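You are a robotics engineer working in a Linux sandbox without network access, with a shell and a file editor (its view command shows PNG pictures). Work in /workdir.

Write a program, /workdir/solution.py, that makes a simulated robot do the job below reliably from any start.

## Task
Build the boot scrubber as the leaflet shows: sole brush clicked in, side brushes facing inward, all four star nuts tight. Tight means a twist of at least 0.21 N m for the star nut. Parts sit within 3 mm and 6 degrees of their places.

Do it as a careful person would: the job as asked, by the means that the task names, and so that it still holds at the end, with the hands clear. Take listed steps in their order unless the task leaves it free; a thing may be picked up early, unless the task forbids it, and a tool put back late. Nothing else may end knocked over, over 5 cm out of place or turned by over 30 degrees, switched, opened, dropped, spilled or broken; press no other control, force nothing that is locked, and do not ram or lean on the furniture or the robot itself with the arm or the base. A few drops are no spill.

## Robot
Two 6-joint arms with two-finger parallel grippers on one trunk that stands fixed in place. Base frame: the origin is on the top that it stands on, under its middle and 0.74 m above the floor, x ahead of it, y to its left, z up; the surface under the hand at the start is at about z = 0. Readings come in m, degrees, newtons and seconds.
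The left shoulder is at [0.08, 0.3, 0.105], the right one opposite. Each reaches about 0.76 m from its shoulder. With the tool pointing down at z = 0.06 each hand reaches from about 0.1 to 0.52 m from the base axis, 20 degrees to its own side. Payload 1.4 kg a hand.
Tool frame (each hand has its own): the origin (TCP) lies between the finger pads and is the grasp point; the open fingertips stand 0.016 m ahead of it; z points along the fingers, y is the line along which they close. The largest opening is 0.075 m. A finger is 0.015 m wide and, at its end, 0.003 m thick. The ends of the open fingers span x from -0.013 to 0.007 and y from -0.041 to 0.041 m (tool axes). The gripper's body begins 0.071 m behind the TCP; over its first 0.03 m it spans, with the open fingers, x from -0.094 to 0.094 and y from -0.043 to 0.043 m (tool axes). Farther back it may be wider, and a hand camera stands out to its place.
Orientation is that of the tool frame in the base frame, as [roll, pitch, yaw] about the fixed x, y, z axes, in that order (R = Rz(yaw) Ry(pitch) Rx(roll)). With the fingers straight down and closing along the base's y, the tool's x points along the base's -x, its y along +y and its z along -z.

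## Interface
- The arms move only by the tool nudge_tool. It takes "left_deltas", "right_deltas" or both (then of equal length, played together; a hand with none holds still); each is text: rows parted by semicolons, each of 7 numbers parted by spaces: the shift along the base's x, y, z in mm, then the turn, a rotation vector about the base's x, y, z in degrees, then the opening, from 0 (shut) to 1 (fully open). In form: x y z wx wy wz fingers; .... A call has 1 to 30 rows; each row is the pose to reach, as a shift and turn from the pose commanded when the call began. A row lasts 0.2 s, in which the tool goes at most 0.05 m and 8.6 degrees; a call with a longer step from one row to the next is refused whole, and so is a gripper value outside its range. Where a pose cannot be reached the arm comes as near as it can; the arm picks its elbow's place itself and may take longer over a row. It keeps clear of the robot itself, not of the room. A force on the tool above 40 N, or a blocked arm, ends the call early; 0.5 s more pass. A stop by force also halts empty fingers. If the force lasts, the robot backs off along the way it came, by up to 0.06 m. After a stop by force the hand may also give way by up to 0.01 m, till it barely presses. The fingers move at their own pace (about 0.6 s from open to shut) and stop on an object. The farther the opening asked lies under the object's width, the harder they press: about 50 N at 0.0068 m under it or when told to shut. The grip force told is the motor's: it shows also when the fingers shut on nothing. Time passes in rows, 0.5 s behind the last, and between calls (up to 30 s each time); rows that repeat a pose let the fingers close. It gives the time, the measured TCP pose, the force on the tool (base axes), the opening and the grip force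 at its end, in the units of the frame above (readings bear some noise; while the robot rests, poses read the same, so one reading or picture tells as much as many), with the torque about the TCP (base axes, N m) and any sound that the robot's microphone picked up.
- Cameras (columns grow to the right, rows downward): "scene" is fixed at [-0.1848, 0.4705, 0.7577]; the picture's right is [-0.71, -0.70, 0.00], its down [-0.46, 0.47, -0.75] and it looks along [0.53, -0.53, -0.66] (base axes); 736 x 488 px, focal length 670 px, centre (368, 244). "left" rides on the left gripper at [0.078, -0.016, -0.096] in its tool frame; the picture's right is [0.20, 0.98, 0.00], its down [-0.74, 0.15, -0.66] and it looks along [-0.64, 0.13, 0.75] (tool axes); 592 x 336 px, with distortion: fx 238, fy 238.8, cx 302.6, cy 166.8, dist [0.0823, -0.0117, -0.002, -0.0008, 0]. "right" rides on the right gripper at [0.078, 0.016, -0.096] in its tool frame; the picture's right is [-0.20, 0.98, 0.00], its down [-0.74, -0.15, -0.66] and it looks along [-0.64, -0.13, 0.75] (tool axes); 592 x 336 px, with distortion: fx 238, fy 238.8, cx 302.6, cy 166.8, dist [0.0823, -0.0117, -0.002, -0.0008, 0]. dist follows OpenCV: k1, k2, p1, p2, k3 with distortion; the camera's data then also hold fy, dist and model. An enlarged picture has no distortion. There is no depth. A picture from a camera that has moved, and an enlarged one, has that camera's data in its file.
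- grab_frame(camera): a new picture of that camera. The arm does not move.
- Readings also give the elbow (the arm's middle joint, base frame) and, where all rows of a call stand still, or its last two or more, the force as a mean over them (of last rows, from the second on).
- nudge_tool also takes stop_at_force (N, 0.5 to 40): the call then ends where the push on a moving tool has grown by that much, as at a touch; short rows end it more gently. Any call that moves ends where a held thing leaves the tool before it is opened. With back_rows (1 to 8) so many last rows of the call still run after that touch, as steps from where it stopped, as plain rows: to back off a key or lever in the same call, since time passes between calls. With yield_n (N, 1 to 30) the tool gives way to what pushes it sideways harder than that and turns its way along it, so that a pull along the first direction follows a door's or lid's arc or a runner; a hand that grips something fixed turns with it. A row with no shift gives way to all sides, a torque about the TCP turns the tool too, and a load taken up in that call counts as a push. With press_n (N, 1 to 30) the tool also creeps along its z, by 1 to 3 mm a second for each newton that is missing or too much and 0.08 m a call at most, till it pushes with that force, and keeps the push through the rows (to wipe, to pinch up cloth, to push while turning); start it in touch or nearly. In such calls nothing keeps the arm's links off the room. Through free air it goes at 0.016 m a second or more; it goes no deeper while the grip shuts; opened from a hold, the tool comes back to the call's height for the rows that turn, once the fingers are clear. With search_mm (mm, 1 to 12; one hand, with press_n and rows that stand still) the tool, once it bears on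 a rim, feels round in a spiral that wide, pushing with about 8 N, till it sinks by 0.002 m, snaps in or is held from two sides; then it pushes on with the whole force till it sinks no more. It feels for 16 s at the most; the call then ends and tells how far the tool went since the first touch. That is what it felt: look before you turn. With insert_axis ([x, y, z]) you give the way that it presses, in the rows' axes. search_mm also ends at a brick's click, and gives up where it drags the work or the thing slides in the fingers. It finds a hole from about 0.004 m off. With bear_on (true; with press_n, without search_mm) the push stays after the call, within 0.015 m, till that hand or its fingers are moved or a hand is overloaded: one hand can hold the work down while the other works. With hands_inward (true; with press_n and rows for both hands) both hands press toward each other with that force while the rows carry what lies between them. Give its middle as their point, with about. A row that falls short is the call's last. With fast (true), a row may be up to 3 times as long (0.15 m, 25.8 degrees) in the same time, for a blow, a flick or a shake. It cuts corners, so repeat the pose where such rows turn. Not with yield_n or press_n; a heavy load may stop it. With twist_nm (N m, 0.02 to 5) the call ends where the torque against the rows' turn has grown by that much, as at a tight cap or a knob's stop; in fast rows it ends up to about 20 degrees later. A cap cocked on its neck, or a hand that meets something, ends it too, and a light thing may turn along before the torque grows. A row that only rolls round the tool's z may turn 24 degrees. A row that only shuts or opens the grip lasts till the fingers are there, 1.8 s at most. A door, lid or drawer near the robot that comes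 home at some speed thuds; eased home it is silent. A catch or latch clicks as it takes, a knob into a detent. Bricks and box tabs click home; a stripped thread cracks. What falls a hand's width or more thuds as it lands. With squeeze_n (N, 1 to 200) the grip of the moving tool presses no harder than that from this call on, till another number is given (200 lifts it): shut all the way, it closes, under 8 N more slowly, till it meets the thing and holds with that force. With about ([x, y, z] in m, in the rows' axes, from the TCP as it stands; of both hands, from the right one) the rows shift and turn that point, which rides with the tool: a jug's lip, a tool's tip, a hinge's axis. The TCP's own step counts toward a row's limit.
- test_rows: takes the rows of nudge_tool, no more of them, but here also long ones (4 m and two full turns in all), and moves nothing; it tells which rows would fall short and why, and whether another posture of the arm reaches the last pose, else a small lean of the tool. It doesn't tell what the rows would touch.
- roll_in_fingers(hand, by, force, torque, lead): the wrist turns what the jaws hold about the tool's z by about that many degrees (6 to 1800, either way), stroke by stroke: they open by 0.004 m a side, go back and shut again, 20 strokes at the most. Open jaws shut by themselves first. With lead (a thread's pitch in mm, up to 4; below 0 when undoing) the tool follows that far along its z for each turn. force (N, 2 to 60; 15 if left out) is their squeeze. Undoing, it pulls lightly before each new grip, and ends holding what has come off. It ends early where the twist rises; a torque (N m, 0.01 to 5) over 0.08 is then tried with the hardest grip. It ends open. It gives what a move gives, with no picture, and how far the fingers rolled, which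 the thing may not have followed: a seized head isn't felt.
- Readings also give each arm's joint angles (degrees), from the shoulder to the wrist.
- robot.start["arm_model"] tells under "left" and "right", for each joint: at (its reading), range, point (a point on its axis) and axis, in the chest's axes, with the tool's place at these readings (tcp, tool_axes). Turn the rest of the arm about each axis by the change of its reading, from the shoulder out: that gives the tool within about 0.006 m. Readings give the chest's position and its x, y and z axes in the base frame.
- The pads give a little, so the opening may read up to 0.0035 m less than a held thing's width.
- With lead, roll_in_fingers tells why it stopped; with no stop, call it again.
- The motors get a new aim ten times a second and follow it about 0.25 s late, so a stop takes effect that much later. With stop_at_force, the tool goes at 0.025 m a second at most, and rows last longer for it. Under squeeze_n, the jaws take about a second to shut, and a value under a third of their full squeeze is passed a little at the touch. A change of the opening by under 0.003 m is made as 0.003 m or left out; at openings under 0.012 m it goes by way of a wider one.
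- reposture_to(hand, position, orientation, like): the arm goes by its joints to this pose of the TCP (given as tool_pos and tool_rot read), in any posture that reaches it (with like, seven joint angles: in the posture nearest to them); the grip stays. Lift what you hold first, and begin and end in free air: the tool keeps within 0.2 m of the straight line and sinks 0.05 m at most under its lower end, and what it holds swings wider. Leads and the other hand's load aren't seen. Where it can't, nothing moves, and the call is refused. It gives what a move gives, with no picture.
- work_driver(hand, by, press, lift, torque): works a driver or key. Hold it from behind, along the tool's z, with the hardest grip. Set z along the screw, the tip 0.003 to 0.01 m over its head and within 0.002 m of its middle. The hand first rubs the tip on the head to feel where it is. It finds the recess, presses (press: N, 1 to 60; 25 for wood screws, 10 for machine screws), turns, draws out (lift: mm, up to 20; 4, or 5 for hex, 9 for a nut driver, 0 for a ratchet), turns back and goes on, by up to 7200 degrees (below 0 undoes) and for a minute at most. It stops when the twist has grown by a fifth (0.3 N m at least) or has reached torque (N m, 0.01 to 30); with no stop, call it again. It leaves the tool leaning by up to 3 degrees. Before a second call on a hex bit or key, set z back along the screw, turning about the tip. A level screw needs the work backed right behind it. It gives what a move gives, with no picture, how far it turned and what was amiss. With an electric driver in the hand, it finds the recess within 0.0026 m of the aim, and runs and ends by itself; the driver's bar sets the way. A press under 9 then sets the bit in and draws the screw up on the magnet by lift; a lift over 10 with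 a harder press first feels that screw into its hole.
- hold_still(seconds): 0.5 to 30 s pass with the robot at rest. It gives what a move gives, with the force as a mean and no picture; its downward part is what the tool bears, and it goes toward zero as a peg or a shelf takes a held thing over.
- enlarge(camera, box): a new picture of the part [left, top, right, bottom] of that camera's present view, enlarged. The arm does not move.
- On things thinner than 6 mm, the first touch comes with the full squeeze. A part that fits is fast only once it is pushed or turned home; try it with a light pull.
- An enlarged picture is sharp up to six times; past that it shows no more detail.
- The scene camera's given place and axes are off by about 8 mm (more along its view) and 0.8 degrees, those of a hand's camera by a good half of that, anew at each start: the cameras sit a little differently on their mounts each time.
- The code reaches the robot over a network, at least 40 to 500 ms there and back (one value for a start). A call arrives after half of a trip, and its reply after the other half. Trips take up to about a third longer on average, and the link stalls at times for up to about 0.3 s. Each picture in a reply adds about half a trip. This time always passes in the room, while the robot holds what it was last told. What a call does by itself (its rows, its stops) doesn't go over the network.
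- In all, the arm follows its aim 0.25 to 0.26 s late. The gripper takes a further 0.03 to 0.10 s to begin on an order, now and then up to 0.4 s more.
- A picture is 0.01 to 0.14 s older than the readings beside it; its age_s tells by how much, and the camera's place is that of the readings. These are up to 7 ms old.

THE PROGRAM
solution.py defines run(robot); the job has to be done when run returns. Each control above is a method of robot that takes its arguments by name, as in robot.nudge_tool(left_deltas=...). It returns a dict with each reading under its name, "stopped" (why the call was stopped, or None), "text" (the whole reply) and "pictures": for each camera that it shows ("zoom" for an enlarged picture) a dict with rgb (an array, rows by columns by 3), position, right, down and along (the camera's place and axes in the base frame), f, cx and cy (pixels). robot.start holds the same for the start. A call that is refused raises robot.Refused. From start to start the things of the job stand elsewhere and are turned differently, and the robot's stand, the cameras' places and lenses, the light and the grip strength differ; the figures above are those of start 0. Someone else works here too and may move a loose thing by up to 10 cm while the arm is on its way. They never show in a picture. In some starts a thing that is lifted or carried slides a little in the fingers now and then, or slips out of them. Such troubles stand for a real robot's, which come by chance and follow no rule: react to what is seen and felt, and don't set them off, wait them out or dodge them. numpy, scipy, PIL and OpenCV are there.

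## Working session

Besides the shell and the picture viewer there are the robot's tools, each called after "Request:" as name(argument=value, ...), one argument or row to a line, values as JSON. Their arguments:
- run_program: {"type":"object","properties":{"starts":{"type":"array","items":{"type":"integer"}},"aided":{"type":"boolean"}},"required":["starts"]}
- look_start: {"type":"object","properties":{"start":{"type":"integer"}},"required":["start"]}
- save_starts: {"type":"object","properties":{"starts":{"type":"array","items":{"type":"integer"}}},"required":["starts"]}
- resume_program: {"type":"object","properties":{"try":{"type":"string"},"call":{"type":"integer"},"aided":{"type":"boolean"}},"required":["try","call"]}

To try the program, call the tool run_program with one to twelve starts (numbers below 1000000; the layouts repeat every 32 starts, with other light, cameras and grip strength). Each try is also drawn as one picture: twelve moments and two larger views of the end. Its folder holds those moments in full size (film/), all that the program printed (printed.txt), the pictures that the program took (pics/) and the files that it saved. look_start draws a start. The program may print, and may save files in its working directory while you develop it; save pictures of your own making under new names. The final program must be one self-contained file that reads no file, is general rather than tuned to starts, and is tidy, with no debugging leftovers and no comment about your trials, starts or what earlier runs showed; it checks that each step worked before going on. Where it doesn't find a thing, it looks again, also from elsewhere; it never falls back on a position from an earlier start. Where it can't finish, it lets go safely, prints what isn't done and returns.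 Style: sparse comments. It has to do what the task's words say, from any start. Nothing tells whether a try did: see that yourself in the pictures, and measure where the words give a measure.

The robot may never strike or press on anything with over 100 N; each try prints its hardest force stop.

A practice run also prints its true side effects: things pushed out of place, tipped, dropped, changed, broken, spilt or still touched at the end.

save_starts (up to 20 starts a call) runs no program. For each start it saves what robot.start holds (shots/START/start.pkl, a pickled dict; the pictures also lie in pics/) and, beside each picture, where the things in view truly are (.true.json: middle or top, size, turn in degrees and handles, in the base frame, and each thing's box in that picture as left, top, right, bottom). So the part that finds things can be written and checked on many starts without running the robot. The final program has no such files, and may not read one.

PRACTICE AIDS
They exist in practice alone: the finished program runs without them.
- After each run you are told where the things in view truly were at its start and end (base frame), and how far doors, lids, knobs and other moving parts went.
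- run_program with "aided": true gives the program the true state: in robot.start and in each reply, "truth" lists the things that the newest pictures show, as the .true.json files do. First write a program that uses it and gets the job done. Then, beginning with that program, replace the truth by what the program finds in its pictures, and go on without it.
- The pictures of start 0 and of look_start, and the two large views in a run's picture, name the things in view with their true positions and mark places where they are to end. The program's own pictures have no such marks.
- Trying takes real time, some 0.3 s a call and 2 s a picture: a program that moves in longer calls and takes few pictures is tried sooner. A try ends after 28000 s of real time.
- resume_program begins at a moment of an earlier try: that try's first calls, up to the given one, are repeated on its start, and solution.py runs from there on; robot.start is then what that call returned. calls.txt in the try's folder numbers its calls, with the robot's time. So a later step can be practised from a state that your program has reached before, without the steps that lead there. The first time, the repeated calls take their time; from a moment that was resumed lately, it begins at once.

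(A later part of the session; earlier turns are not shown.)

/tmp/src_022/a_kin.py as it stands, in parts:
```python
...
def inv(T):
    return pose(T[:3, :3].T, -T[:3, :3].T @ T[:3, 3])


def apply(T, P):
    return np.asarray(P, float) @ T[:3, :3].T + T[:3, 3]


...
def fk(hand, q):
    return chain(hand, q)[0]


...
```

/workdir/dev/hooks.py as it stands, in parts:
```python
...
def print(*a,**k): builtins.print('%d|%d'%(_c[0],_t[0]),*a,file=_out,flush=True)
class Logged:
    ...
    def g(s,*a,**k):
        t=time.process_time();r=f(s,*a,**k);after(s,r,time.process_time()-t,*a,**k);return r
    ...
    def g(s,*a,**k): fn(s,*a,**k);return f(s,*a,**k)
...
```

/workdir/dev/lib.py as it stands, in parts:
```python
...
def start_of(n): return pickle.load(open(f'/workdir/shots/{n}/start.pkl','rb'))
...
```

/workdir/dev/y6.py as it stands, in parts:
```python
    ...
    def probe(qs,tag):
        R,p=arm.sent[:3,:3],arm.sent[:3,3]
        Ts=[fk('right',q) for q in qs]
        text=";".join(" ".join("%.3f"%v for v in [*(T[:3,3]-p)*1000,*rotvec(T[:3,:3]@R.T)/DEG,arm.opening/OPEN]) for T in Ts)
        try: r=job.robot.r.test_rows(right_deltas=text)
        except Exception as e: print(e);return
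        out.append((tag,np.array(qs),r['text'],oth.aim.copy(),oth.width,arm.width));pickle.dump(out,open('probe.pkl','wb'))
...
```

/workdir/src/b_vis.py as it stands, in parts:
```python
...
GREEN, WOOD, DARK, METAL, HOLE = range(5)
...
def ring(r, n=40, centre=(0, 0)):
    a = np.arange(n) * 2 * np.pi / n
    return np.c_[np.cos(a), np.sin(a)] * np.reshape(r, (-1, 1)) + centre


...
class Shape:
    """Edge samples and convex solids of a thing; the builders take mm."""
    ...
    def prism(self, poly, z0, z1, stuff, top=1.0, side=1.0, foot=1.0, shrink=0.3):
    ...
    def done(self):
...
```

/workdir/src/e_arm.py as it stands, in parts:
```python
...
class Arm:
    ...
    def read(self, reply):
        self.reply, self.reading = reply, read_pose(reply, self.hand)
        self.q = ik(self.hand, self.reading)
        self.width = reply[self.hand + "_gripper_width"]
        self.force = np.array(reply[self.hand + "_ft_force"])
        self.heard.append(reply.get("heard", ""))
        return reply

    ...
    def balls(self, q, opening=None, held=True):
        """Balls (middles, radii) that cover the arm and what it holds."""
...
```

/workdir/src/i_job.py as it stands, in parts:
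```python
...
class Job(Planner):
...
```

```bash
cd /workdir && cat src/i_job.py; cat dev/hooks.py dev/lib.py
```

```text
# ---------------------------------------------------------------- the job

ORDER = ("sole brush", "scraper bar", "sleeve", "side brush", "nut")
PITCH = 0.00125
TORQUE = 0.3


class Gone(Failed):
    """A thing isn't where it was thought to be."""

    def __init__(self, thing):
        super().__init__("the %s isn't where it was" % thing.kind)
        self.thing = thing


def spin_of(T):
    """How far a pose is turned about its z."""
    return pose(rz(yaw_of(T)))


def spins(kind):
    """Starting turns for fitting a part."""
    return np.outer((0, 0.3, -0.3) if kind == "nut" else (0,), np.eye(6)[5])


class Job(Planner):
    def sight_thing(self, view, thing, sizes):
        """Fits a part in a view, near the pose that it is thought to have."""
        args = [view], thing.shape, thing.T, spread_about(thing.T, thing.shape.middle, sizes)
        return max((best_fit(spins(thing.kind), *args, NARROWING[k:], self.in_the_way([thing])) for k in (1, 3)), key=lambda fit: fit.support)

    def sight_held(self, arm):
        """Finds how the part sits in the fingers. Earlier pictures count too, unless it has slid between the pads."""
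        thing, A = arm.held, adjoint(inv(arm.grasped))
        small = thing.kind in ROUND
        view = self.look(arm.hand, around(apply(arm.tool() @ arm.in_hand, thing.shape.middle), 0.035) if small else None)
        view.T, view.hides = inv(view.tool) @ view.T, [(shape, inv(view.tool) @ T) for shape, T in view.hides]
        spread = A @ np.diag([0.005, 0.0005, 0.006, 0.005, 0.08 if small else 0.04, 0.005]) ** 2 @ A.T
        spread += np.diag([0.0006, 0.0006, 0, 0, 0, 0.4]) ** 2 * (thing.kind == "nut")
        args = thing.shape, arm.grasped, spread, [0.003, 0.002, 0.001, 0.001]
        best = best_fit(spins(thing.kind) + untwist(inv(arm.grasped) @ arm.in_hand), [view], *args)
        slides = [A @ [x, 0, z, 0, turn, 0] for x in (-0.005, 0, 0.005) for z in (-0.005, 0, 0.005, 0.01, 0.015) for turn in (-0.08, 0, 0.08)]
        slid = best_fit(np.array(slides) + best.x * np.eye(6)[5] * small, [view], *args)
        best = slid if slid.support > best.support + 0.03 else best
        arm.shots = [v for v in arm.shots if apart(v.tool, view.tool)[0] > 0.02][-2:] + [view]
        fit = best_fit([untwist(inv(arm.grasped) @ arm.in_hand), best.x], arm.shots, *args)
        if Fit([view], thing.shape, fit.T, [1e-5] * 6, [0.001]).support < best.support - 0.07:
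            fit, arm.shots = best, [view]
        arm.in_hand = fit.T
        return fit

    def pick(self, thing, way):
        """Takes a part up; gives False if it lies so differently that the way has to be planned again."""
        arm, grip, was = way.arm, way.turn @ way.grip, thing.T
        self.park(self.other(arm))
        self.acting = arm, thing.T @ grip @ way.skew
        self.travel(arm, hover(thing.kind, self.acting[1]))
        arm.grip(way.opening)
        view = self.look(arm.hand)
        for near in self.standing([thing]):
            if near.kind in COUNT and near.seat is None and near.shape.gap(apply(inv(near.T), thing.middle()[None]), np.zeros(1), 0.1) < 0.09:
                fit = self.sight_thing(view, near, [0.004, 0.004, 0.001, 0.005, 0.005, 0.02])
                near.T = fit.T if fit.support > 0.5 and near.kind != "board" else near.T
        if thing.kind in ROUND:
            view = self.look(arm.hand, around(thing.middle(), 0.04))
        tilt = 0.04 if thing.kind in ROUND else 0.005
        fit = self.sight_thing(view, thing, [0.008, 0.008, 0.0015, tilt, tilt, 0.3 if thing.kind == "nut" else 0.05])
        if fit.support < 0.4:
            raise Gone(thing)
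        thing.T = fit.T
        if thing.kind in ROUND:
            grip = inv(spin_of(inv(was) @ thing.T)) @ grip
        cost, opening = self.rate_pick(arm, thing, grip, way.skew)
        G = thing.T @ grip @ way.skew
        if cost == np.inf or apart(G, self.acting[1])[0] > 0.012:
            return False
        arm.grip(opening) if opening != way.opening else None
        arm.settle(backed(G, 0.045))
        arm.glide(G)
        arm.grip(0)
        if not max(width_in(thing.kind, grip) - 0.006, 0.001) < arm.width < width_in(thing.kind, grip) + 0.005:
            raise Gone(thing)
        arm.held, arm.in_hand = thing, inv(arm.tool()) @ G @ inv(grip)
        arm.in_hand[1, 3] = inv(grip)[1, 3]
        arm.grasped, arm.shots, arm.span = arm.in_hand.copy(), [], arm.width
        arm.glide(lifted(arm.aimed(), way.skew))
        self.sight_held(arm)
        return True

    def fetch(self, kind):
        if not self.loose(kind):
            self.survey_again()
            raise Failed("no %s was to be found" % kind)
        thing, seat, way = self.next_move(kind)
        if way is None:
            way = self.plan_detour(thing, seat, self.ways_to_pick(thing))[0]
        if way is None:
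            raise Gone(thing)
        thing.goal = seat
        if not self.pick(thing, way):
            raise Failed("the %s lies otherwise than it seemed" % kind)

    def let_go(self, arm, T):
        thing = arm.held
        arm.grip(arm.span + 0.014)
        thing.T, arm.held = T, None
        arm.glide(backed(arm.aimed(), 0.035), 0.008)

    def put_down(self, arm, T):
        self.travel(arm, shifted(T, UP * 0.028) @ inv(arm.in_hand))
        self.sight_held(arm)
        arm.settle(shifted(T, UP * 0.02) @ inv(arm.in_hand), 0.003)
        arm.glide(shifted(T, -UP * 0.002) @ inv(arm.in_hand), 0.003)
        self.let_go(arm, T)

    def frame_seen(self, arm, doubt=False):
        """The frame's pose as a hand's camera has it now; where that shows too little, as it was known."""
        seen = self.sight_frame(self.look(arm.hand), 0.42)
        if seen is None and doubt and not self.frame_stays():
            raise Gone(self.frame)
        return self.frame.T if seen is None else seen

    def preview(self, arm, G):
        """Looks at the frame from near the tool pose G, where the held part hides least of it."""
        lens, shape, options = self.lens[arm.hand], self.outline(self.frame)[0], []
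        points = apply(self.frame.T, shape.P[::7])
        for x, y in scatter(0.075, 0.025):
            q = self.cal.joints(arm.hand, shifted(G, [x, y, 0]))
            q = self.raised(arm, q, max(0.2 - G[2, 3], 0.02)) if q is not None else q
            if margin(q) > 1 and self.clearance(arm, q) > 0.012:
                T = self.cal.tool(arm.hand, q)
                lens.T, lens.hides = T @ self.cal.eye(arm.hand), arm.shapes(q, arm.width)[:3] + [(arm.held.shape, T @ arm.in_hand)]
                options.append((sightliness(lens, points, [(shape, self.frame.T)]).mean() / (0.1 + np.hypot(x, y)), q))
        if options:
            self.travel(arm, max(options, key=lambda o: o[0])[1])
            self.sight_held(arm)
            self.frame_seen(arm, doubt=True)

    def line_up(self, arm, place):
        """Brings the held part to rest just above its way in; gives the tool's pose with the part in its seat."""
        thing, F = arm.held, self.frame.T
        rise = UP * (ENTRY[thing.kind] + ABOVE)
        for _ in range(4):
            arm.settle(shifted(F @ place, rise) @ inv(arm.in_hand))
            F = self.frame_seen(arm)
            self.sight_held(arm)
            held = self.cal.tool(arm.hand, arm.sighted()) @ arm.in_hand
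            if thing.kind in ROUND:
                place = place @ spin_of(inv(F @ place) @ held)
            d, a = apart(shifted(F @ place, rise), held)
            if d < 0.0012 and a < (1.5 if thing.kind in ROUND else 0.5) * DEG:
                break
        return F @ place @ inv(arm.in_hand), place

    def short_of(self, arm, G):
        return arm.tool()[2, 3] - G[2, 3]

    def thread(self, arm, G, entry, lift):
        """Lowers the held part into its seat, feeling round where it catches."""
        for height in (entry - 0.01, (entry - 0.01 + lift) / 2, lift):
            low = shifted(G, UP * height)
            arm.glide(low, 0.002 if height == entry - 0.01 else 0.004)
            for size in (0.001, 0.004), (0.004, 0.007):
                if self.short_of(arm, low) > 0.0045:
                    arm.wiggle(low, *size)
            if self.short_of(arm, low) > 0.0045:
                raise Failed("the %s doesn't go in" % arm.held.kind)
            if height <= lift:
                return
        arm.push(low, 5)
        arm.push(low, 0)

    def snapped(self):
        sounds = " ".join(self.heard)
        return sounds.rfind("snap") > sounds.rfind("pop")

    def press(self, arm, G, forces):
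        for force in forces:
            if not self.snapped():
                arm.push(G, force)
        arm.push(G, 0)

    def click_in(self, arm, G):
        arm.glide(shifted(G, -UP * 0.004), 0.002)
        if self.short_of(arm, G) > 0.002:
            arm.wiggle(shifted(G, -UP * 0.006), 0.001, 0.004)
        self.press(arm, G, (10, 14, 18, 21))

    def press_home(self, thing):
        """Presses on the sole brush with shut fingers; if it doesn't click, it counts as loose again."""
        top = thing.T @ mm(0, 0, 46)
        options = [(self.rate(arm, [G, shifted(G, UP * 0.025)], 0, [thing]) + cost, arm, G) for arm in self.arms.values()
                   for grip, cost in grips(0, range(0, 41, 10), 0, 0, pad=14.5) for G in (top @ S @ grip for S in turns(12))]
        cost, arm, G = min(options, key=lambda o: o[0])
        if cost == np.inf:
            raise Failed("the sole brush can't be pressed home")
        self.park(self.other(arm))
        self.travel(arm, shifted(G, UP * 0.025))
        arm.grip(0)
        arm.settle(shifted(G, UP * 0.02), 0.003)
        arm.glide(G)
        self.press(arm, G, (8, 14, 19, 24, 28, 32))
        arm.glide(shifted(G, UP * 0.025))
        arm.grip(OPEN)
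        if not self.snapped():
            thing.seat = None
            raise Failed("the sole brush doesn't click in")
        thing.checked = True

    def misfit(self, view, thing, F):
        """How far a part is seen to be from its place on the frame at F."""
        thing.T = F @ thing.place
        fit = self.sight_thing(view, thing, [0.002, 0.002, 0.006, 0.02, 0.02, 0.3 if thing.kind == "nut" else 0.02])
        return np.linalg.norm(apply(fit.T, thing.shape.middle) - thing.middle()) if fit.support > 0.35 else np.inf

    def check_seated(self, arm, thing, within):
        view = self.look(arm.hand)
        F = self.sight_frame(view, 0.42)
        if self.misfit(view, thing, self.frame.T if F is None else F) > within:
            self.recheck(thing)

    def recheck(self, thing):
        views = self.close_looks(thing.middle(), 0.04 if thing.kind in ROUND else 0.11, [thing])
        if not np.median([self.misfit(view, thing, self.frame.T) for view in views]) < 0.005:
            raise Gone(thing)
        thing.checked = thing.kind not in ("nut", "sole brush")

    def deliver(self, arm):
        """Brings the held part to its seat, or else to the table for a better grip."""
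        thing, grip = arm.held, inv(arm.in_hand)
        cost, place, lift = self.best_place(arm, thing, grip, thing.goal)
        if cost > 12:
            station = self.plan_detour(thing, thing.goal, [Way(0, arm, np.eye(4), grip)])[1]
            if station is not None:
                return self.put_down(arm, station)
        if cost == np.inf:
            raise Failed("the %s can't be brought to its place" % thing.kind)
        entry, G = ENTRY[thing.kind], self.frame.T @ place @ grip
        self.acting = arm, G
        self.preview(arm, shifted(G, UP * (entry + ABOVE)))
        self.travel(arm, shifted(self.frame.T @ place @ inv(arm.in_hand), UP * (entry + ABOVE)))
        G, place = self.line_up(arm, place)
        if self.rate_seat(arm, thing, inv(arm.in_hand), place, lift) == np.inf and cost < np.inf and apart(grip, inv(arm.in_hand))[0] > 0.003:
            raise Failed("the %s has slid in the fingers" % thing.kind)
        if thing.kind == "sole brush":
            self.click_in(arm, G)
        else:
            self.thread(arm, G, entry, lift)
        thing.seat, thing.place = thing.goal, shifted(place, UP * lift * (thing.kind == "nut"))
        self.let_go(arm, self.frame.T @ thing.place)
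        self.cal.loosen(0.0005)
        self.check_seated(arm, thing, 0.003)
        thing.checked = thing.kind != "nut" and (thing.kind != "sole brush" or self.snapped())

    def tighten(self, nut):
        """Screws a nut down stroke by stroke, till it resists at the height of its seat."""
        arm, run = self.plan_strokes(nut.seat)
        if arm is None:
            raise Failed("no hand can turn the nut")
        self.park(self.other(arm))
        self.acting = arm, self.frame.T @ run[0]

        def poses(F):
            return [shifted(F @ G, UP * (nut.place[2, 3] - SEATS["nut"][0][2, 3])) for G in run]

        self.travel(arm, backed(poses(self.frame.T)[0], 0.045))
        arm.grip(0.046)
        F = self.frame_seen(arm, doubt=True)
        arm.settle(backed(poses(F)[0], 0.03))
        arm.glide(poses(F)[0])
        stalls = 0
        while nut.turned < 12 and stalls < 2:
            arm.grip(0)
            if not 0.024 < arm.width < 0.034:
                raise Gone(nut)
            turned, stalled = arm.screw(poses(F), TORQUE)
            stalls = stalls + 1 if stalled and (not stalls or turned < 30 * DEG) else int(stalled)
            nut.turned += turned / (2 * np.pi)
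            nut.place[2, 3] = max(nut.place[2, 3] - PITCH * turned / (2 * np.pi), SEATS["nut"][0][2, 3] + 0.0005)
            arm.grip(0.046)
            arm.resync() if stalled else None
            arm.unwind(poses(F))
        arm.glide(backed(arm.aimed(), 0.035), 0.008)
        if stalls < 2:
            raise Gone(nut)
        nut.place[2, 3] = SEATS["nut"][0][2, 3]
        self.check_seated(arm, nut, 0.003)
        nut.checked = True

    def pending(self):
        """The next step in the leaflet's order, as (what isn't done, how to do it)."""
        for arm in self.arms.values():
            if arm.held:
                return lambda: self.deliver(arm)
        for kind in ORDER:
            for thing in self.all_of(kind):
                if thing.seat is not None and not thing.checked:
                    return lambda: self.tighten(thing) if kind == "nut" else self.press_home(thing) if kind == "sole brush" else self.recheck(thing)
            if self.free_seats(kind):
                return lambda: self.fetch(kind)

    def back_off(self, arm):
        """Gets a hand clear of whatever it touches; notes a part that has left it."""
        arm.grip(arm.opening)
        lost = arm.held if arm.held and arm.width < max(arm.span - 0.005, 0.001) else None
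        if lost:
            lost.T, arm.held = arm.tool() @ arm.in_hand, None
        if arm.held:
            over = footprint(self.frame, arm.tool()[:3, 3], 0.02)
            top = (PLATE / 1000 + ENTRY[arm.held.kind] + ABOVE) if over else 0
            rise = max(SEATS[arm.held.kind][0][2, 3] - PLATE / 1000 + top - (arm.tool() @ arm.in_hand)[2, 3], 0.01)
< truncated lines 314-327 >
... went wrong."""
        gone = {getattr(why, "thing", None)}
        if self.acting:
            (arm, G), self.acting = self.acting, None
            self.mishaps.append((arm.hand, G))
            gone.add(self.back_off(arm))
        if self.frame in gone or not self.frame_stays():
            for arm in self.arms.values():
                self.park(arm)
            self.follow_frame()
        for thing in gone - {None, self.frame}:
            self.things.remove(thing)
            self.survey_again(thing.middle())

    def build(self):
        self.survey()
        trouble, troubles = None, 0
        while trouble or self.pending():
            try:
                self.recover(trouble) if trouble else self.pending()()
                trouble = None
            except Failed as why:
                trouble, troubles = why, troubles + 1
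                if troubles > 24:
                    raise

    def leave(self):
        for arm in self.arms.values():
            self.park(arm)

    def undone(self):
        out = ["%d %s not in place" % (len(self.free_seats(kind)), kind) for kind in ORDER if self.free_seats(kind)]
        out += [] if self.snapped() else ["the sole brush isn't clicked in"]
        loose = 4 - sum(nut.checked for nut in self.all_of("nut"))
        return out + ["%d nut not tight" % loose] * bool(loose)


def run(robot):
    job = Job(robot)
    try:
        job.build()
    except Failed as why:
        print("Stopped:", why)
    job.leave()
    print("Not done: " + "; ".join(job.undone()) if job.undone() else "The boot scrubber is built.")


# ======== dev only
import pickle, time, os, builtins
np.set_printoptions(precision=2,suppress=True,linewidth=200)
_out=open('out.txt','w');_t=[0];_c=[0];_k=[0];os.makedirs('o',exist_ok=True)
def print(*a,**k): builtins.print('%d|%d'%(_c[0],_t[0]),*a,file=_out,flush=True)
class Logged:
    def __init__(s,r): s.r=r;s.start=r.start;s.Refused=r.Refused;s.truth=r.start.get('truth');s.last=r.start
    def __getattr__(s,name):
        def f(**k):
            r=getattr(s.r,name)(**k);_c[0]+=1;_t[0]=r.get('time_s',_t[0]);s.last=r
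            if 'truth' in r: s.truth=r['truth']
            for a in r:
                if 'reach' in a or 'sound' in a or 'hear' in a or 'twist' in a: print('   !',a,r[a])
            if r.get('stopped'): print('   ! stopped',r['stopped'])
            return r
        return f
def v6(T): x=untwist(T);return np.r_[x[:3]*1000,x[3:]/DEG]
def overlay(view,items,tag):
    sc=1.5;im=cv2.resize(view.rgb[:,:,::-1],None,fx=sc,fy=sc,interpolation=cv2.INTER_CUBIC)
    for shape,T,hides in items:
        e=edge_profiles(view,shape,T,3,hides)
        for u in ([] if e is None else e['uv']):
            u=np.round((u+.5)*sc-.5).astype(int);im[u[1],u[0]]=(0,0,255);im[u[1],u[0]+1]=(0,255,255)
    _k[0]+=1;name='o/%03d_%s.jpg'%(_c[0],tag.replace(' ',''));cv2.imwrite(name,im,[1,88])
def wrapm(cls,name,after):
    f=getattr(cls,name)
    def g(s,*a,**k):
        t=time.process_time();r=f(s,*a,**k);after(s,r,time.process_time()-t,*a,**k);return r
    setattr(cls,name,g)
_fits=[]
wrapm(Fit,'__init__',lambda s,r,dt,*a,**k:_fits.append(s) or (len(_fits)>50 and _fits.pop(0)))
def _sf(s,r,dt,view,*a,**k):
    f=_fits[-1];print(' frame',view.name,'sup %.2f'%f.support,f.count,'x',np.r_[f.x[:3]*1000,f.x[3:]/DEG],'sd',np.sqrt(np.diag(f.cov))[:3]*1000,'' if r is not None else 'REJECTED')
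    sh,hi=s.outline(s.frame);overlay(view,[(sh,r if r is not None else f.T,hi)],'frame')
wrapm(Cell,'sight_frame',_sf)
_views=[]
wrapm(Cell,'look',lambda s,r,dt,*a,**k:setattr(r,'call',_c[0]) or _views.append(r) or (len(_views)>5 and _views.pop(0)))
def _st(s,f,dt,view,thing,*a,**k):
    print(' thing',thing.kind,'sup %.2f'%f.support,f.count,'x',np.r_[f.x[:3]*1000,f.x[3:]/DEG]);overlay(view,[(thing.shape,f.T,s.in_the_way([thing]))],thing.kind)
    if thing.seat is not None: print('   seat',thing.seat,'off',(apply(f.T,thing.shape.middle)-thing.middle())@s.frame.T[:3,:3]*1000)
wrapm(Job,'sight_thing',_st)
def _sh(s,f,dt,arm):
    print(' held sup %.2f'%f.support,f.count,'views',len(arm.shots),'x',np.r_[f.x[:3]*1000,f.x[3:]/DEG],'cpu %.1f'%dt);overlay(_views[-1],[(arm.held.shape,f.T,())],'held')
wrapm(Job,'sight_held',_sh)
def show(arm,tag=''):
    print(' ',tag,arm.hand,'at',arm.tool()[:3,3]*1000,'err',(arm.tool()[:3,3]-arm.aimed()[:3,3])*1000,'dq',(arm.q-arm.aim)/DEG,'F',arm.force,'M',arm.reply[arm.hand+'_ft_torque'],'w %.1f'%(arm.width*1000))
wrapm(Survey,'find_frame',lambda s,r,dt,v:print('find_frame',v.name,r,[round(f.support,2) for f in _fits[-4:]]))
wrapm(Survey,'cover',lambda s,r,dt,*a:print('cover cpu %.1f'%dt))
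for _n in('settle','glide','grip','push','wiggle'): wrapm(Arm,_n,lambda s,r,dt,*a,_n=_n,**k:show(s,_n+(' %g'%a[1] if _n=='push' else '')))
def _lean(G): return np.arccos(-G[2,2].clip(-1,1))/DEG*(1 if G[2,0]<0 else -1)
def _way(t,w): return w and '%s cost %.1f lean %.0f skew %.0f open %.0f'%(w.arm.hand,w.cost,_lean(t.T@w.turn@w.grip),np.linalg.norm(rotvec(w.skew[:3,:3]))/DEG,w.opening*1000)
wrapm(Job,'next_move',lambda s,r,dt,k:print('PLAN',k,r[0].middle()*1000,'tilt %.0f'%(np.arccos(r[0].T[2,2].clip(-1,1))/DEG),'seat',r[1],_way(r[0],r[2]),'cpu %.1f'%dt))
wrapm(Job,'plan_detour',lambda s,r,dt,t,*a:print('DETOUR',t.kind,_way(t,r[0]),r[1] is not None and r[1][:3,3]*1000,'cpu %.1f'%dt))
wrapm(Job,'plan_strokes',lambda s,r,dt,k:print('STROKES',k,r[0] and (r[0].hand,len(r[1]),round(_lean(r[1][0]))),'cpu %.1f'%dt))
wrapm(Job,'misfit',lambda s,r,dt,v,t,F:print('MISFIT',t.kind,'%.1f'%(r*1000)))
wrapm(Arm,'screw',lambda s,r,dt,*a:show(s,'SCREW %.0f %s lag %.1f'%(r[0]/DEG,r[1],yaw_of(s.tool()@inv(s.aimed()))/DEG)))
def before(cls,name,fn):
    f=getattr(cls,name)
    def g(s,*a,**k): fn(s,*a,**k);return f(s,*a,**k)
    setattr(cls,name,g)
before(Job,'adopt',lambda s,kind,found,need:print('ADOPT',kind,need,' '.join('%.2f(%.0f,%.0f,@%.0f)'%(v,*apply(T,SHAPES[kind].middle)[:2]*1000,np.arccos(T[2,2].clip(-1,1))/DEG) for v,T in sorted(found,key=lambda f:-f[0])[:COUNT[kind]+2])))
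before(Job,'recover',lambda s,why:print('TROUBLE',why))
for _n in('fetch','deliver','tighten','press_home'): before(Job,_n,lambda s,*a,_n=_n:(print('STEP',_n,'cpu %.0f'%time.process_time()),dump(s)))
before(Job,'survey_again',lambda s,*a:(print('STEP survey_again',a),dump(s)))
wrapm(Job,'survey_again',lambda s,r,dt,*a:dump(s))
wrapm(Cell,'route',lambda s,r,dt,*a:(r is None or dt>1) and print('  route',r and len(r),'cpu %.1f'%dt))
wrapm(Cell,'calibrate',lambda s,r,dt,arm,*a:print('cal',arm.hand,s.cal.errors(arm.hand)*np.r_[[57.3]*6,[1000]*6,[57.3]*7],'frame',s.cal.x[:3]*[1000,1000,57.3],'cpu %.1f'%dt))
NAMES={'scrubber frame':'frame','spacer sleeve':'sleeve','star nut':'nut','slotted stand':'stand','long peg board':'board'}
def from_truth(job):
    job.robot.grab_frame(camera='scene');job.things=[]
    for t in job.robot.truth:
        kind=NAMES.get(t['name'],t['name']);T=pose(rz(t['yaw']*DEG),[*t['centre'][:2],t['foot_top_z'][0]])
        if kind=='frame': job.frame.T=T;job.cal.loosen(0,T)
        elif kind=='leaflet': job.things+=[Thing(kind,T@mm(0,-96.5,0)),Thing('wall',T@mm(0,100,0))]
        elif kind in SHAPES: job.things.append(Thing(kind,T))
def tell(job,name):
    job.robot.grab_frame(camera='scene');tr=job.robot.truth
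    f=[t for t in tr if t['name']=='scrubber frame'][0];F=pose(rz(job.cal.x[2]),[*f['centre'][:2],0])
    print('TRUTH frame',f['centre'],f['yaw'],[(apply(inv(F),t['centre'])*1000,t['yaw']-f['yaw'],t['tilt'],t['foot_top_z']) for t in tr if NAMES.get(t['name'],t['name'])==name and np.linalg.norm(apply(inv(F),t['centre'])[:2])<.16])
wrapm(Cell,'sight_fingers',lambda s,f,dt,arm:print('fingers',arm.hand,'sup %.2f'%f.support,v6(f.T)))
ARMKEYS='aim sent opening in_hand grasped span'.split()
def dump(job):
    d=dict(cal=job.cal.__dict__,frame=job.frame.T,things=[{k:v for k,v in t.__dict__.items() if k!='shape'} for t in job.things],gains=job.gains,views=[dict(call=v.call,name=v.name,q=v.q,arms=v.arms) for v in job.views],leash=job.leash,snap=job.snapped(),mishaps=job.mishaps,
      arms={h:dict({k:getattr(a,k,None) for k in ARMKEYS},held=a.held and job.things.index(a.held)) for h,a in job.arms.items()})
    pickle.dump(d,open('state_%d.pkl'%_c[0],'wb'))
def restore(robot,blob):
    import base64,zlib
    d=pickle.loads(zlib.decompress(base64.b64decode(blob)))
    start=dict(robot.hold_still(seconds=.5));start['pictures']={c:robot.grab_frame(camera=c)['pictures'][c] for c in('scene','left','right')}
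    robot.start=start;job=Job(robot);job.cal.__dict__.update(d['cal']);job.frame.T=d['frame'];job.gains=d['gains'];job.leash=d.get('leash',9);job.heard.append('snap'*d['snap']);job.mishaps=d['mishaps']
    for t in d['things']: job.things.append(Thing(t['kind'],t['T']));job.things[-1].__dict__.update(t);job.things[-1].checked=t.get('checked',t['seat'] is not None and (t['kind']!='nut' or t.get('tight')))
    for h,a in job.arms.items(): a.__dict__.update(d['arms'][h]);a.held=None if a.held is None else job.things[a.held];a.shots=[]
    return job
_run=run
def run(robot):
    import traceback
    robot=Logged(robot)
    try:
        if 'BLOB' in globals():
            job=restore(robot,BLOB)
            if 'resumed' in globals(): resumed(job)
            else: job.survey=lambda:None;job.build();job.leave();print('END',job.undone())
        elif 'work' in globals(): work(Job(robot))
        else: _run(robot)
    except Exception: print('CRASH',traceback.format_exc())
    import resource;print('CPU %.0f s, %.0f MB'%(time.process_time(),resource.getrusage(resource.RUSAGE_SELF).ru_maxrss/1024))
import json,glob,pickle,os,sys,time
for _f in sorted(glob.glob('/workdir/src/*.py')): exec(compile(open(_f).read(),_f,'exec'))
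np.set_printoptions(precision=2,suppress=True,linewidth=200)
def v6(T): x=untwist(T);return np.r_[x[:3]*1000,x[3:]/DEG]
def loadpic(f):
    p=json.load(open(f[:-4]+'.json'));p['rgb']=cv2.imread(f)[:,:,::-1].copy();return p
def start_of(n): return pickle.load(open(f'/workdir/shots/{n}/start.pkl','rb'))
def truth_of(n): return json.load(open(f'/workdir/shots/{n%32}/pics/000_scene.true.json'))['things']
def draw(view,items,scale=1.5,im=None,colour=(0,0,255)):
    if im is None: im=cv2.resize(view.rgb[:,:,::-1],None,fx=scale,fy=scale,interpolation=cv2.INTER_CUBIC)
    for shape,T,*h in items:
        e=edge_profiles(view,shape,T,3,h[0] if h else ())
        for u in ([] if e is None else e['uv']):
            u=np.round((u+.5)*scale-.5).astype(int);im[u[1]:u[1]+2,u[0]:u[0]+2]=colour
    return im
def save(name,ims,cols):
    ims=list(ims);h=max(x.shape[0] for x in ims);w=max(x.shape[1] for x in ims)
    ims=[np.pad(x,((0,h-x.shape[0]),(0,w-x.shape[1]),(0,0))) for x in ims]
    while len(ims)%cols: ims.append(np.zeros_like(ims[0]))
    cv2.imwrite(f'/workdir/dev/v/{name}.png',np.vstack([np.hstack(ims[i:i+cols]) for i in range(0,len(ims),cols)]))
def pics_by_call(run):
    calls=[l.split() for l in open(f'/workdir/runs/{run}/calls.txt')]
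    calls=[int(c[0]) for c in calls if len(c)>3 and c[3] in('grab_frame','enlarge')]
    files=[f for f in sorted(glob.glob(f'/workdir/runs/{run}/pics/*.png'),key=lambda f:int(os.path.basename(f).split('_')[0])) if not os.path.basename(f).startswith('000')]
    assert len(calls)==len(files),(len(calls),len(files));return dict(zip(calls,files))
def gains_of(run): return {h:grey_balance(loadpic(f'/workdir/runs/{run}/pics/000_{h}.png')['rgb']) for h in('left','right','scene')}
def label(im,t): cv2.putText(im,t,(4,16),0,.55,(0,0,0),3);cv2.putText(im,t,(4,16),0,.55,(0,255,255),1);return im
NAMES={'scrubber frame':'frame','spacer sleeve':'sleeve','star nut':'nut','slotted stand':'stand','long peg board':'board'}
def upgrade(c):
    if len(c['x'])==43:
        c=dict(c);keep=np.r_[0:26,28:45];x=np.zeros(47);x[keep]=c['x'];cov=np.eye(47)*1e-6;cov[np.ix_(keep,keep)]=c['cov'];c.update(x=x,mean=x.copy(),cov=cov,prior=np.linalg.inv(cov),sightings=[])
    return c
def load_job(run,which=-1):
    f=sorted(glob.glob(f'/workdir/runs/{run}/state_*.pkl'),key=lambda f:int(f.split('_')[-1][:-4]))[which] if which<1 else f'/workdir/runs/{run}/state_{which}.pkl'
    d=pickle.load(open(f,'rb'));n=int(run.split('start')[1])
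    class R:
        start=start_of(n%32);Refused=KeyError
    R.start['pictures']={h:loadpic(f'/workdir/runs/{run}/pics/000_{h}.png') for h in('left','right','scene')}
    job=Job(R);job.cal.__dict__.update(upgrade(d['cal']));job.frame.T=d['frame'];job.n=n;job.leash=d['leash'];job.pics=pics_by_call(run)
    for t in d['things']: job.things.append(Thing(t['kind'],t['T']));job.things[-1].__dict__.update(t);job.things[-1].checked=t.get('checked',t['seat'] is not None and (t['kind']!='nut' or t.get('tight')))
    for h,a in job.arms.items(): a.__dict__.update(d['arms'][h]);a.held=None if a.held is None else job.things[a.held];a.q=a.aim
    for v in d['views']:
        view=View(loadpic(job.pics[v['call']]),job.gains[v['name']]);view.__dict__.update(v);job.place_view(view);job.expose(view);job.views.append(view)
    return job
def true_things(job):
    tr=truth_of(job.n);f=[t for t in tr if t['name']=='scrubber frame'][0];d=job.frame.T[:2,3]-f['centre'][:2];out=[]
    for t in tr:
        k=NAMES.get(t['name'],t['name']);T=pose(rz(t['yaw']*DEG),[*(t['centre'][:2]+d),t['foot_top_z'][0]])
        out.append(Thing(k,T@mm(0,-96.5,0) if k=='leaflet' else T));out[-1].tilt=t['tilt'];out[-1].centre=np.r_[t['centre'][:2]+d,t['centre'][2]]
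    return out
RUNS21=[os.path.basename(r) for r in sorted(glob.glob('/workdir/runs/021_*'))]
def recal(job,verbose=False):
    fresh=Calibration(job.robot.start);fresh.mount=job.cal.mount;fresh.x[:3]=job.cal.x[:3]
    for k in(18,37): fresh.cov[k:k+6,k:k+6]=np.diag(np.r_[0.0002, 0.0002, 0.0006, [0.08 * DEG] * 3] ** 2)
    fresh.settle();job.cal.__dict__.update(fresh.__dict__);job.frame.T=job.cal.place();res=[]
    for v in sorted(job.views,key=lambda v:v.name!='scene'):
        job.place_view(v)
        if sightliness(v,apply(job.frame.T,[[x,y,.016] for x in(-.1,0,.1) for y in(-.1,0,.1)])).astype(bool).sum()>5: res.append(v.name[0]+'-+'[job.sight_frame(v) is not None])
    for v in job.views: job.place_view(v)
    if verbose: print(' '.join(res))
def cached(run):
    job=load_job(run);f=f'/tmp/cal_{run}.pkl'
    if not os.path.exists(f): recal(job,True);pickle.dump(job.cal.__dict__,open(f,'wb'))
    job.cal.__dict__.update(pickle.load(open(f,'rb')));job.frame.T=job.cal.place()
    for v in job.views: job.place_view(v)
    return job

def tied(run):
    job=cached(run);job.things=[Thing(*t) for t in pickle.load(open(f'/tmp/big_{run}.pkl','rb'))];f=f'/tmp/tie_{run}.pkl'
    if not os.path.exists(f):
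        t=time.time();job.tie_views();print('tie %.1fs'%(time.time()-t));pickle.dump((job.cal.__dict__,[t.T for t in job.things]),open(f,'wb'))
    d,Ts=pickle.load(open(f,'rb'));job.cal.__dict__.update(d);job.frame.T=job.cal.place()
    for t,T in zip(job.things,Ts): t.T=T
    for v in job.views: job.place_view(v)
    return job
```

```bash
cd /workdir && sed -n 310,332p src/i_job.py; cat dev/cl.py dev/y6.py dev/guard.py dev/sum.sh build.sh dev/state.sh; ls runs/023_start39 | head; df -h /workdir /tmp | cat
```

```text
        if arm.held:
            over = footprint(self.frame, arm.tool()[:3, 3], 0.02)
            top = (PLATE / 1000 + ENTRY[arm.held.kind] + ABOVE) if over else 0
            rise = max(SEATS[arm.held.kind][0][2, 3] - PLATE / 1000 + top - (arm.tool() @ arm.in_hand)[2, 3], 0.01)
            moves = [shifted(arm.aimed(), UP * rise)]
        else:
            arm.grip(max(arm.opening, arm.width + 0.014))
            moves = [backed(arm.aimed(), 0.04), shifted(arm.aimed(), UP * 0.03)] if self.clearance(arm, arm.q) < 0.015 else []
        for T in moves:
            try:
                arm.glide(T)
                break
            except Failed:
                pass
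        return lost

    def recover(self, why):
        """Takes stock after a step that went wrong."""
        gone = {getattr(why, "thing", None)}
        if self.acting:
            (arm, G), self.acting = self.acting, None
            self.mishaps.append((arm.hand, G))
            gone.add(self.back_off(arm))
exec(open('/workdir/dev/lib.py').read())
ims=[]
for run,calls in (('023_start39',range(81,99)),('023_start55',range(80,98)),('023_start32',range(83,92))):
    P=pics_by_call(run);g=gains_of(run)
    for c in calls:
        if c in P and 'zoom' in P[c]:
            pic=loadpic(P[c]);im=pic['rgb'][:,:,::-1].copy();print(run,c,im.shape,round(pic['f']));ims.append(label(cv2.resize(im,(444,252)),run[9:]+' %d f%d'%(c,pic['f'])))
save('a',ims,4)
def work(job):
    job.frame.T=mm(2000,0,0)
    for arm in job.arms.values(): job.park(arm);print(arm.aim/DEG)
    job.leash=1
    arm,oth=job.arms['right'],job.arms['left'];out=[];rng=np.random.default_rng(0)
    def probe(qs,tag):
        R,p=arm.sent[:3,:3],arm.sent[:3,3]
        Ts=[fk('right',q) for q in qs]
        text=";".join(" ".join("%.3f"%v for v in [*(T[:3,3]-p)*1000,*rotvec(T[:3,:3]@R.T)/DEG,arm.opening/OPEN]) for T in Ts)
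        try: r=job.robot.r.test_rows(right_deltas=text)
        except Exception as e: print(e);return
        out.append((tag,np.array(qs),r['text'],oth.aim.copy(),oth.width,arm.width));pickle.dump(out,open('probe.pkl','wb'))
    job.travel(arm,job.hub(arm,1.0,0,.36,.2))
    for k in range(150):
        lean=rng.uniform(15,50)*DEG;z=rng.choice([.018,.03,.06,.1,.14,.2]);head=rng.uniform(-70,70)*DEG;a=rng.uniform(-1.5,-.6)
        qs=[ik('right',pose(tool_down(1.3+head,lean),np.r_[.06,.3,z]+r*rz(a)[:,0])) for r in np.linspace(.3,.08,28)]
        qs=[q for q in qs if margin(q)>1]
        if len(qs)>5: probe(qs,'base')
    job.park(arm)
    for lean0,roll0,w in ((30,0,.005),(50,0,.005),(50,90,.045),(20,45,.045)):
        oth.grip(w);arm.grip(w+.02)
        G=pose(tool_down(-np.pi/2,lean0*DEG)@rz(roll0*DEG),[.25,.02,.19]);job.travel(oth,ik('left',G))
        for k in range(40):
            lean=rng.uniform(10,70)*DEG;head=rng.uniform(-50,50)*DEG;roll=rng.choice([0,0,90,-90,45])*DEG;d=unit([rng.uniform(-.5,.5),-1,rng.uniform(-.2,.7)])
            qs=[ik('right',pose(tool_down(np.pi/2+head,lean)@rz(roll),G[:3,3]+r*d)) for r in np.linspace(.15,.01,29)]
            qs=[q for q in qs if margin(q)>1]
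            if len(qs)>5: probe(qs,'hand')
exec(open('/workdir/dev/lib.py').read())
import re,collections
P=pickle.load(open('/workdir/runs/020_start5/probe.pkl','rb'))
class R: start=start_of(5)
job=Job(R);arm=job.arms['left'];job.cal.x[:]=0
base=Shape().prism(ring(50,12,(60,300)),0,150,METAL,0,0,0).done()
pole=Shape().solid([[x + dx, y, z] for x, y in ring(30, 8) for dx, z in ((0, 30), (-160, 543))]).prism(ring(48, 12), 0, 35, METAL, 0, 0, 0).done()
for want,shape in(('base',base),('pole',pole)):
  res=[]
  for tag,qs,t in P:
    if tag!=want: continue
    m=re.search(r'row (\d+): the arm would meet',t);first=int(m[1])-1 if m else None
    def gap(q):
        B,r=arm.balls(q,.075);B,r=B[:-9],r[:-9];g=[shape.gap(B[i:i+1],r[i:i+1],.2) for i in range(len(r))];i=int(np.argmin(g))
        return g[i]*1000,apply(inv(fk('left',q)),B[i])*1000,B[i]*1000
    if first is None: res.append((min(gap(q)[0] for q in qs[::3]),'ok'))
    elif first>0: g=gap(qs[first]);res.append((g[0],'bad',round(gap(qs[first-1])[0]),g[1].round(),g[2].round()))
    else: res.append((gap(qs[0])[0],'bad0'))
  res.sort(key=lambda r:-r[0]);bad=[r for r in res if r[1]=='bad']
  print(want,len(bad),'ok min',[round(r[0]) for r in res if r[1]=='ok'][-10:],'bad0',[round(r[0]) for r in res if r[1]=='bad0'])
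  for r in bad[:14]+bad[14::8]: print('  ',round(r[0]),*r[2:])
#!/bin/bash
# dev/sum.sh NNN [pattern]
for r in /workdir/runs/$1_*; do echo "== $(basename $r)"; grep -E "${2:-TROUBLE|DETOUR|REJECTED|CRASH|Stopped|Not done|built|END|CPU|heard (thud|pop)|left the tool|Error}" $r/out.txt | cut -c1-${3:-150}; done
#!/bin/bash
# ./build.sh [dev files...]  -> solution.py
cd /workdir; cat src/*.py "$@" > solution.py; python3 -m py_compile solution.py && wc -l solution.py
#!/bin/bash
# dev/state.sh run call -> dev/blob.py
python3 -c "import zlib,base64;print('BLOB=%r'%base64.b64encode(zlib.compress(open('/workdir/runs/$1/state_$2.pkl','rb').read())))" > /workdir/dev/blob.py
calls.txt
film
film.png
o
out.txt
pics
printed.txt
solution.py
state_1016.pkl
state_1017.pkl
Filesystem      Size  Used Avail Use% Mounted on
/dev/vda        252G  3.9G   78G   5% /
/dev/vda        252G  3.9G   78G   5% /
```

```bash
cd /workdir && cat > dev/guard2.py <<'EOF'
exec(open('/workdir/dev/lib.py').read())
import re,collections
P=pickle.load(open('/workdir/runs/024_start40/probe.pkl','rb'))
class R: start=start_of(8)
job=Job(R);arm=job.arms['right'];oth=job.arms['left'];job.cal.x[:]=0
print(collections.Counter((p[0],re.sub(r'[\d.]+','#',p[2])[:160]) for p in P).most_common(12))
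base=Shape().prism(ring(50,12,(60,300)),0,150,METAL,0,0,0).done()
for want in('base','hand'):
  res=[]
  for tag,qs,t,ql,wl,wr in P:
    if tag!=want: continue
    m=re.search(r'row (\d+): the arm would meet ([^;,.\n]*)',t);first=int(m[1])-1 if m else None
    def gap(q):
        B,r=arm.balls(q,wr)
        if want=='base': g=[base.gap(B[i:i+1],r[i:i+1],.3) for i in range(len(r))];i=int(np.argmin(g));return g[i]*1000,apply(inv(fk('right',q)),B[i])*1000,B[i]*1000
        Q,s=oth.balls(ql,wl);D=np.linalg.norm(B[:,None]-Q,axis=2)-r[:,None]-s;i,j=np.unravel_index(D.argmin(),D.shape)
        return D[i,j]*1000,apply(inv(fk('right',q)),B[i])*1000,apply(inv(fk('left',ql)),Q[j])*1000
    if first is None: res.append((min(gap(q)[0] for q in qs[::3]),'ok'))
    elif first>0: g=gap(qs[first]);res.append((g[0],'bad',round(gap(qs[first-1])[0]),g[1].round(),g[2].round(),m[2]))
    else: res.append((gap(qs[0])[0],'bad0'))
  res.sort(key=lambda r:-r[0]);bad=[r for r in res if r[1]=='bad']
  print(want,len(bad),'ok min',[round(r[0]) for r in res if r[1]=='ok'][-10:],'bad0',[round(r[0]) for r in res if r[1]=='bad0'])
  for r in bad[:14]+bad[14::6]: print('  ',round(r[0]),*r[2:])
EOF
python3 dev/guard2.py
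```

```text
[(('base', 'every row is in reach'), 29), (('hand', 'right hand would fall short: row #, #, #, #, #, #, #, #, #, #, #, #, #, #, #, #, #, #, #, #, #, #, #, #, #, #, #, #, # (row #: joint # at its end (# is at the s'), 19), (('base', 'right hand would fall short: row #, #, # (row #: the arm would meet the other arm; short by # m and # degrees; no clear posture reaches the last pose from here;'), 15), (('hand', 'every row is in reach'), 11), (('base', 'right hand would fall short: row #, #, #, #, # (row #: the arm would meet the other arm; short by # m and # degrees; no clear posture reaches the last pose from'), 10), (('base', 'right hand would fall short: row #, #, #, # (row #: the arm would meet the other arm; short by # m and # degrees; no clear posture reaches the last pose from he'), 10), (('hand', 'right hand would fall short: row # (row #: joint # at its end (# is at the shoulder); short by # m and # degrees; another posture of the arm reaches the last po'), 10), (('base', "right hand would fall short: row #, #, #, #, #, #, # (row #: the arm would meet the robot's body; short by # m and # degrees; no clear posture reaches the last "), 9), (('base', 'right hand would fall short: row # (row #: the arm would meet the other arm; short by # m and # degrees; no clear posture reaches the last pose from here; it do'), 8), (('hand', 'right hand would fall short: row #, #, #, #, #, #, #, #, #, #, #, #, #, #, #, #, #, #, # (row #: joint # at its end (# is at the shoulder); short by # m and # d'), 7), (('base', "right hand would fall short: row #, #, #, # (row #: the arm would meet the robot's body; short by # m and # degrees; no clear posture reaches the last pose from"), 6), (('base', "right hand would fall short: row #, #, #, #, #, #, #, #, #, #, #, #, #, #, #,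 #, #, #, #, #, #, #, #, #, #, #, #, # (row #: the arm would meet the robot's body;"), 6)]
base 108 ok min [17, 17, 16, 15, 12, 10, 9, 8, 5, 4] bad0 [210, 186, 186, 185, 185, 183, 181, 168]
   185 193 [-81.  51. -56.] [ 74.  51. 128.] the robot's body
   171 179 [ -6.  50. -56.] [101.  70. 188.] the robot's body
   165 173 [-4. 39. 12.] [ 74.  88. 192.] the robot's body
   154 161 [-69.  48. -44.] [108.  97. 212.] the robot's body
   145 153 [-81.  50. -56.] [130. 105. 152.] the robot's body
   133 141 [-82.  50. -56.] [131. 117. 110.] the robot's body
   128 136 [-82.  50. -56.] [ 90. 111. 110.] the robot's body
   106 114 [-81.  50. -56.] [ 49. 138. 192.] the robot's body
   77 84 [-81.  50. -56.] [ 66. 160. 158.] the robot's body
   58 64 [-4. 39. 12.] [ 50. 206. 192.] the other arm
   52 58 [ -4. -39.  12.] [136. 230. 193.] the other arm
   52 57 [ 5. 39. 12.] [ 82. 211. 188.] the other arm
   49 54 [ -4. -40.  12.] [121. 223. 193.] the other arm
   48 53 [-69.  48. -44.] [ 87. 222. 202.] the other arm
   48 52 [-1. 40. 12.] [104. 220. 191.] the other arm
   41 45 [  5. -40.  12.] [126. 239. 188.] the other arm
   37 40 [ 4. 40. 12.] [119. 244. 188.] the other arm
   29 37 [ -7.  50. -56.] [125. 237.  61.] the robot's body
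   26 34 [-81.  50. -56.] [115. 231. 113.] the robot's body
   22 30 [ -6.  50. -56.] [ 97. 223. 154.] the other arm
   18 25 [-69.  48. -44.] [ 49. 223. 163.] the other arm
   15 19 [-82. -50. -56.] [ 80. 237. 175.] the other arm
   14 21 [-81. -50. -56.] [114. 247. 155.] the robot's body
   11 19 [ -7.  51. -56.] [118. 255. 151.] the other arm
   7 15 [ -7.  51. -56.] [ 89. 236. 114.] the other arm
   5 9 [-37.  48. -44.] [ 98. 247. 157.] the other arm
   3 9 [-48.  45. -33.] [ 85. 245. 153.] the other arm
   1 9 [-82.  50. -56.] [ 80. 240. 147.] the robot's body
   -3 4 [-25.  51. -56.] [ 90. 248. 160.] the other arm
   -11 -3 [-82.  50. -56.] [ 88. 256. 114.] the robot's body
hand 11 ok min [-38, -39, -39, -41, -42, -44, -44, -48, -49, -49] bad0 []
   -17 -13 [-76.  36. -80.] [-82. -16. -56.] the other arm
   -19 -20 [-14.  36. -80.] [-63. -16. -56.] the other arm
   -19 -19 [ -7.  45. -56.] [-37.  33. -44.] the other arm
   -21 -19 [-82.  25. -56.] [-76.  12. -80.] the other arm
   -25 -24 [-76.  12. -80.] [-69.  14. -44.] the other arm
   -25 -27 [-82.  45. -56.] [ -44.    0. -112.] the other arm
   -26 -24 [-45.  36. -80.] [-76.  36. -80.] the other arm
   -26 -24 [-14.  36. -80.] [-63.  35. -56.] the other arm
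   -28 -25 [-45.  36. -80.] [-14.  36. -80.] the other arm
   -30 -26 [-45.  36. -80.] [-76. -36. -80.] the other arm
   -31 -27 [-76. -12. -80.] [-76.  12. -80.] the other arm
```

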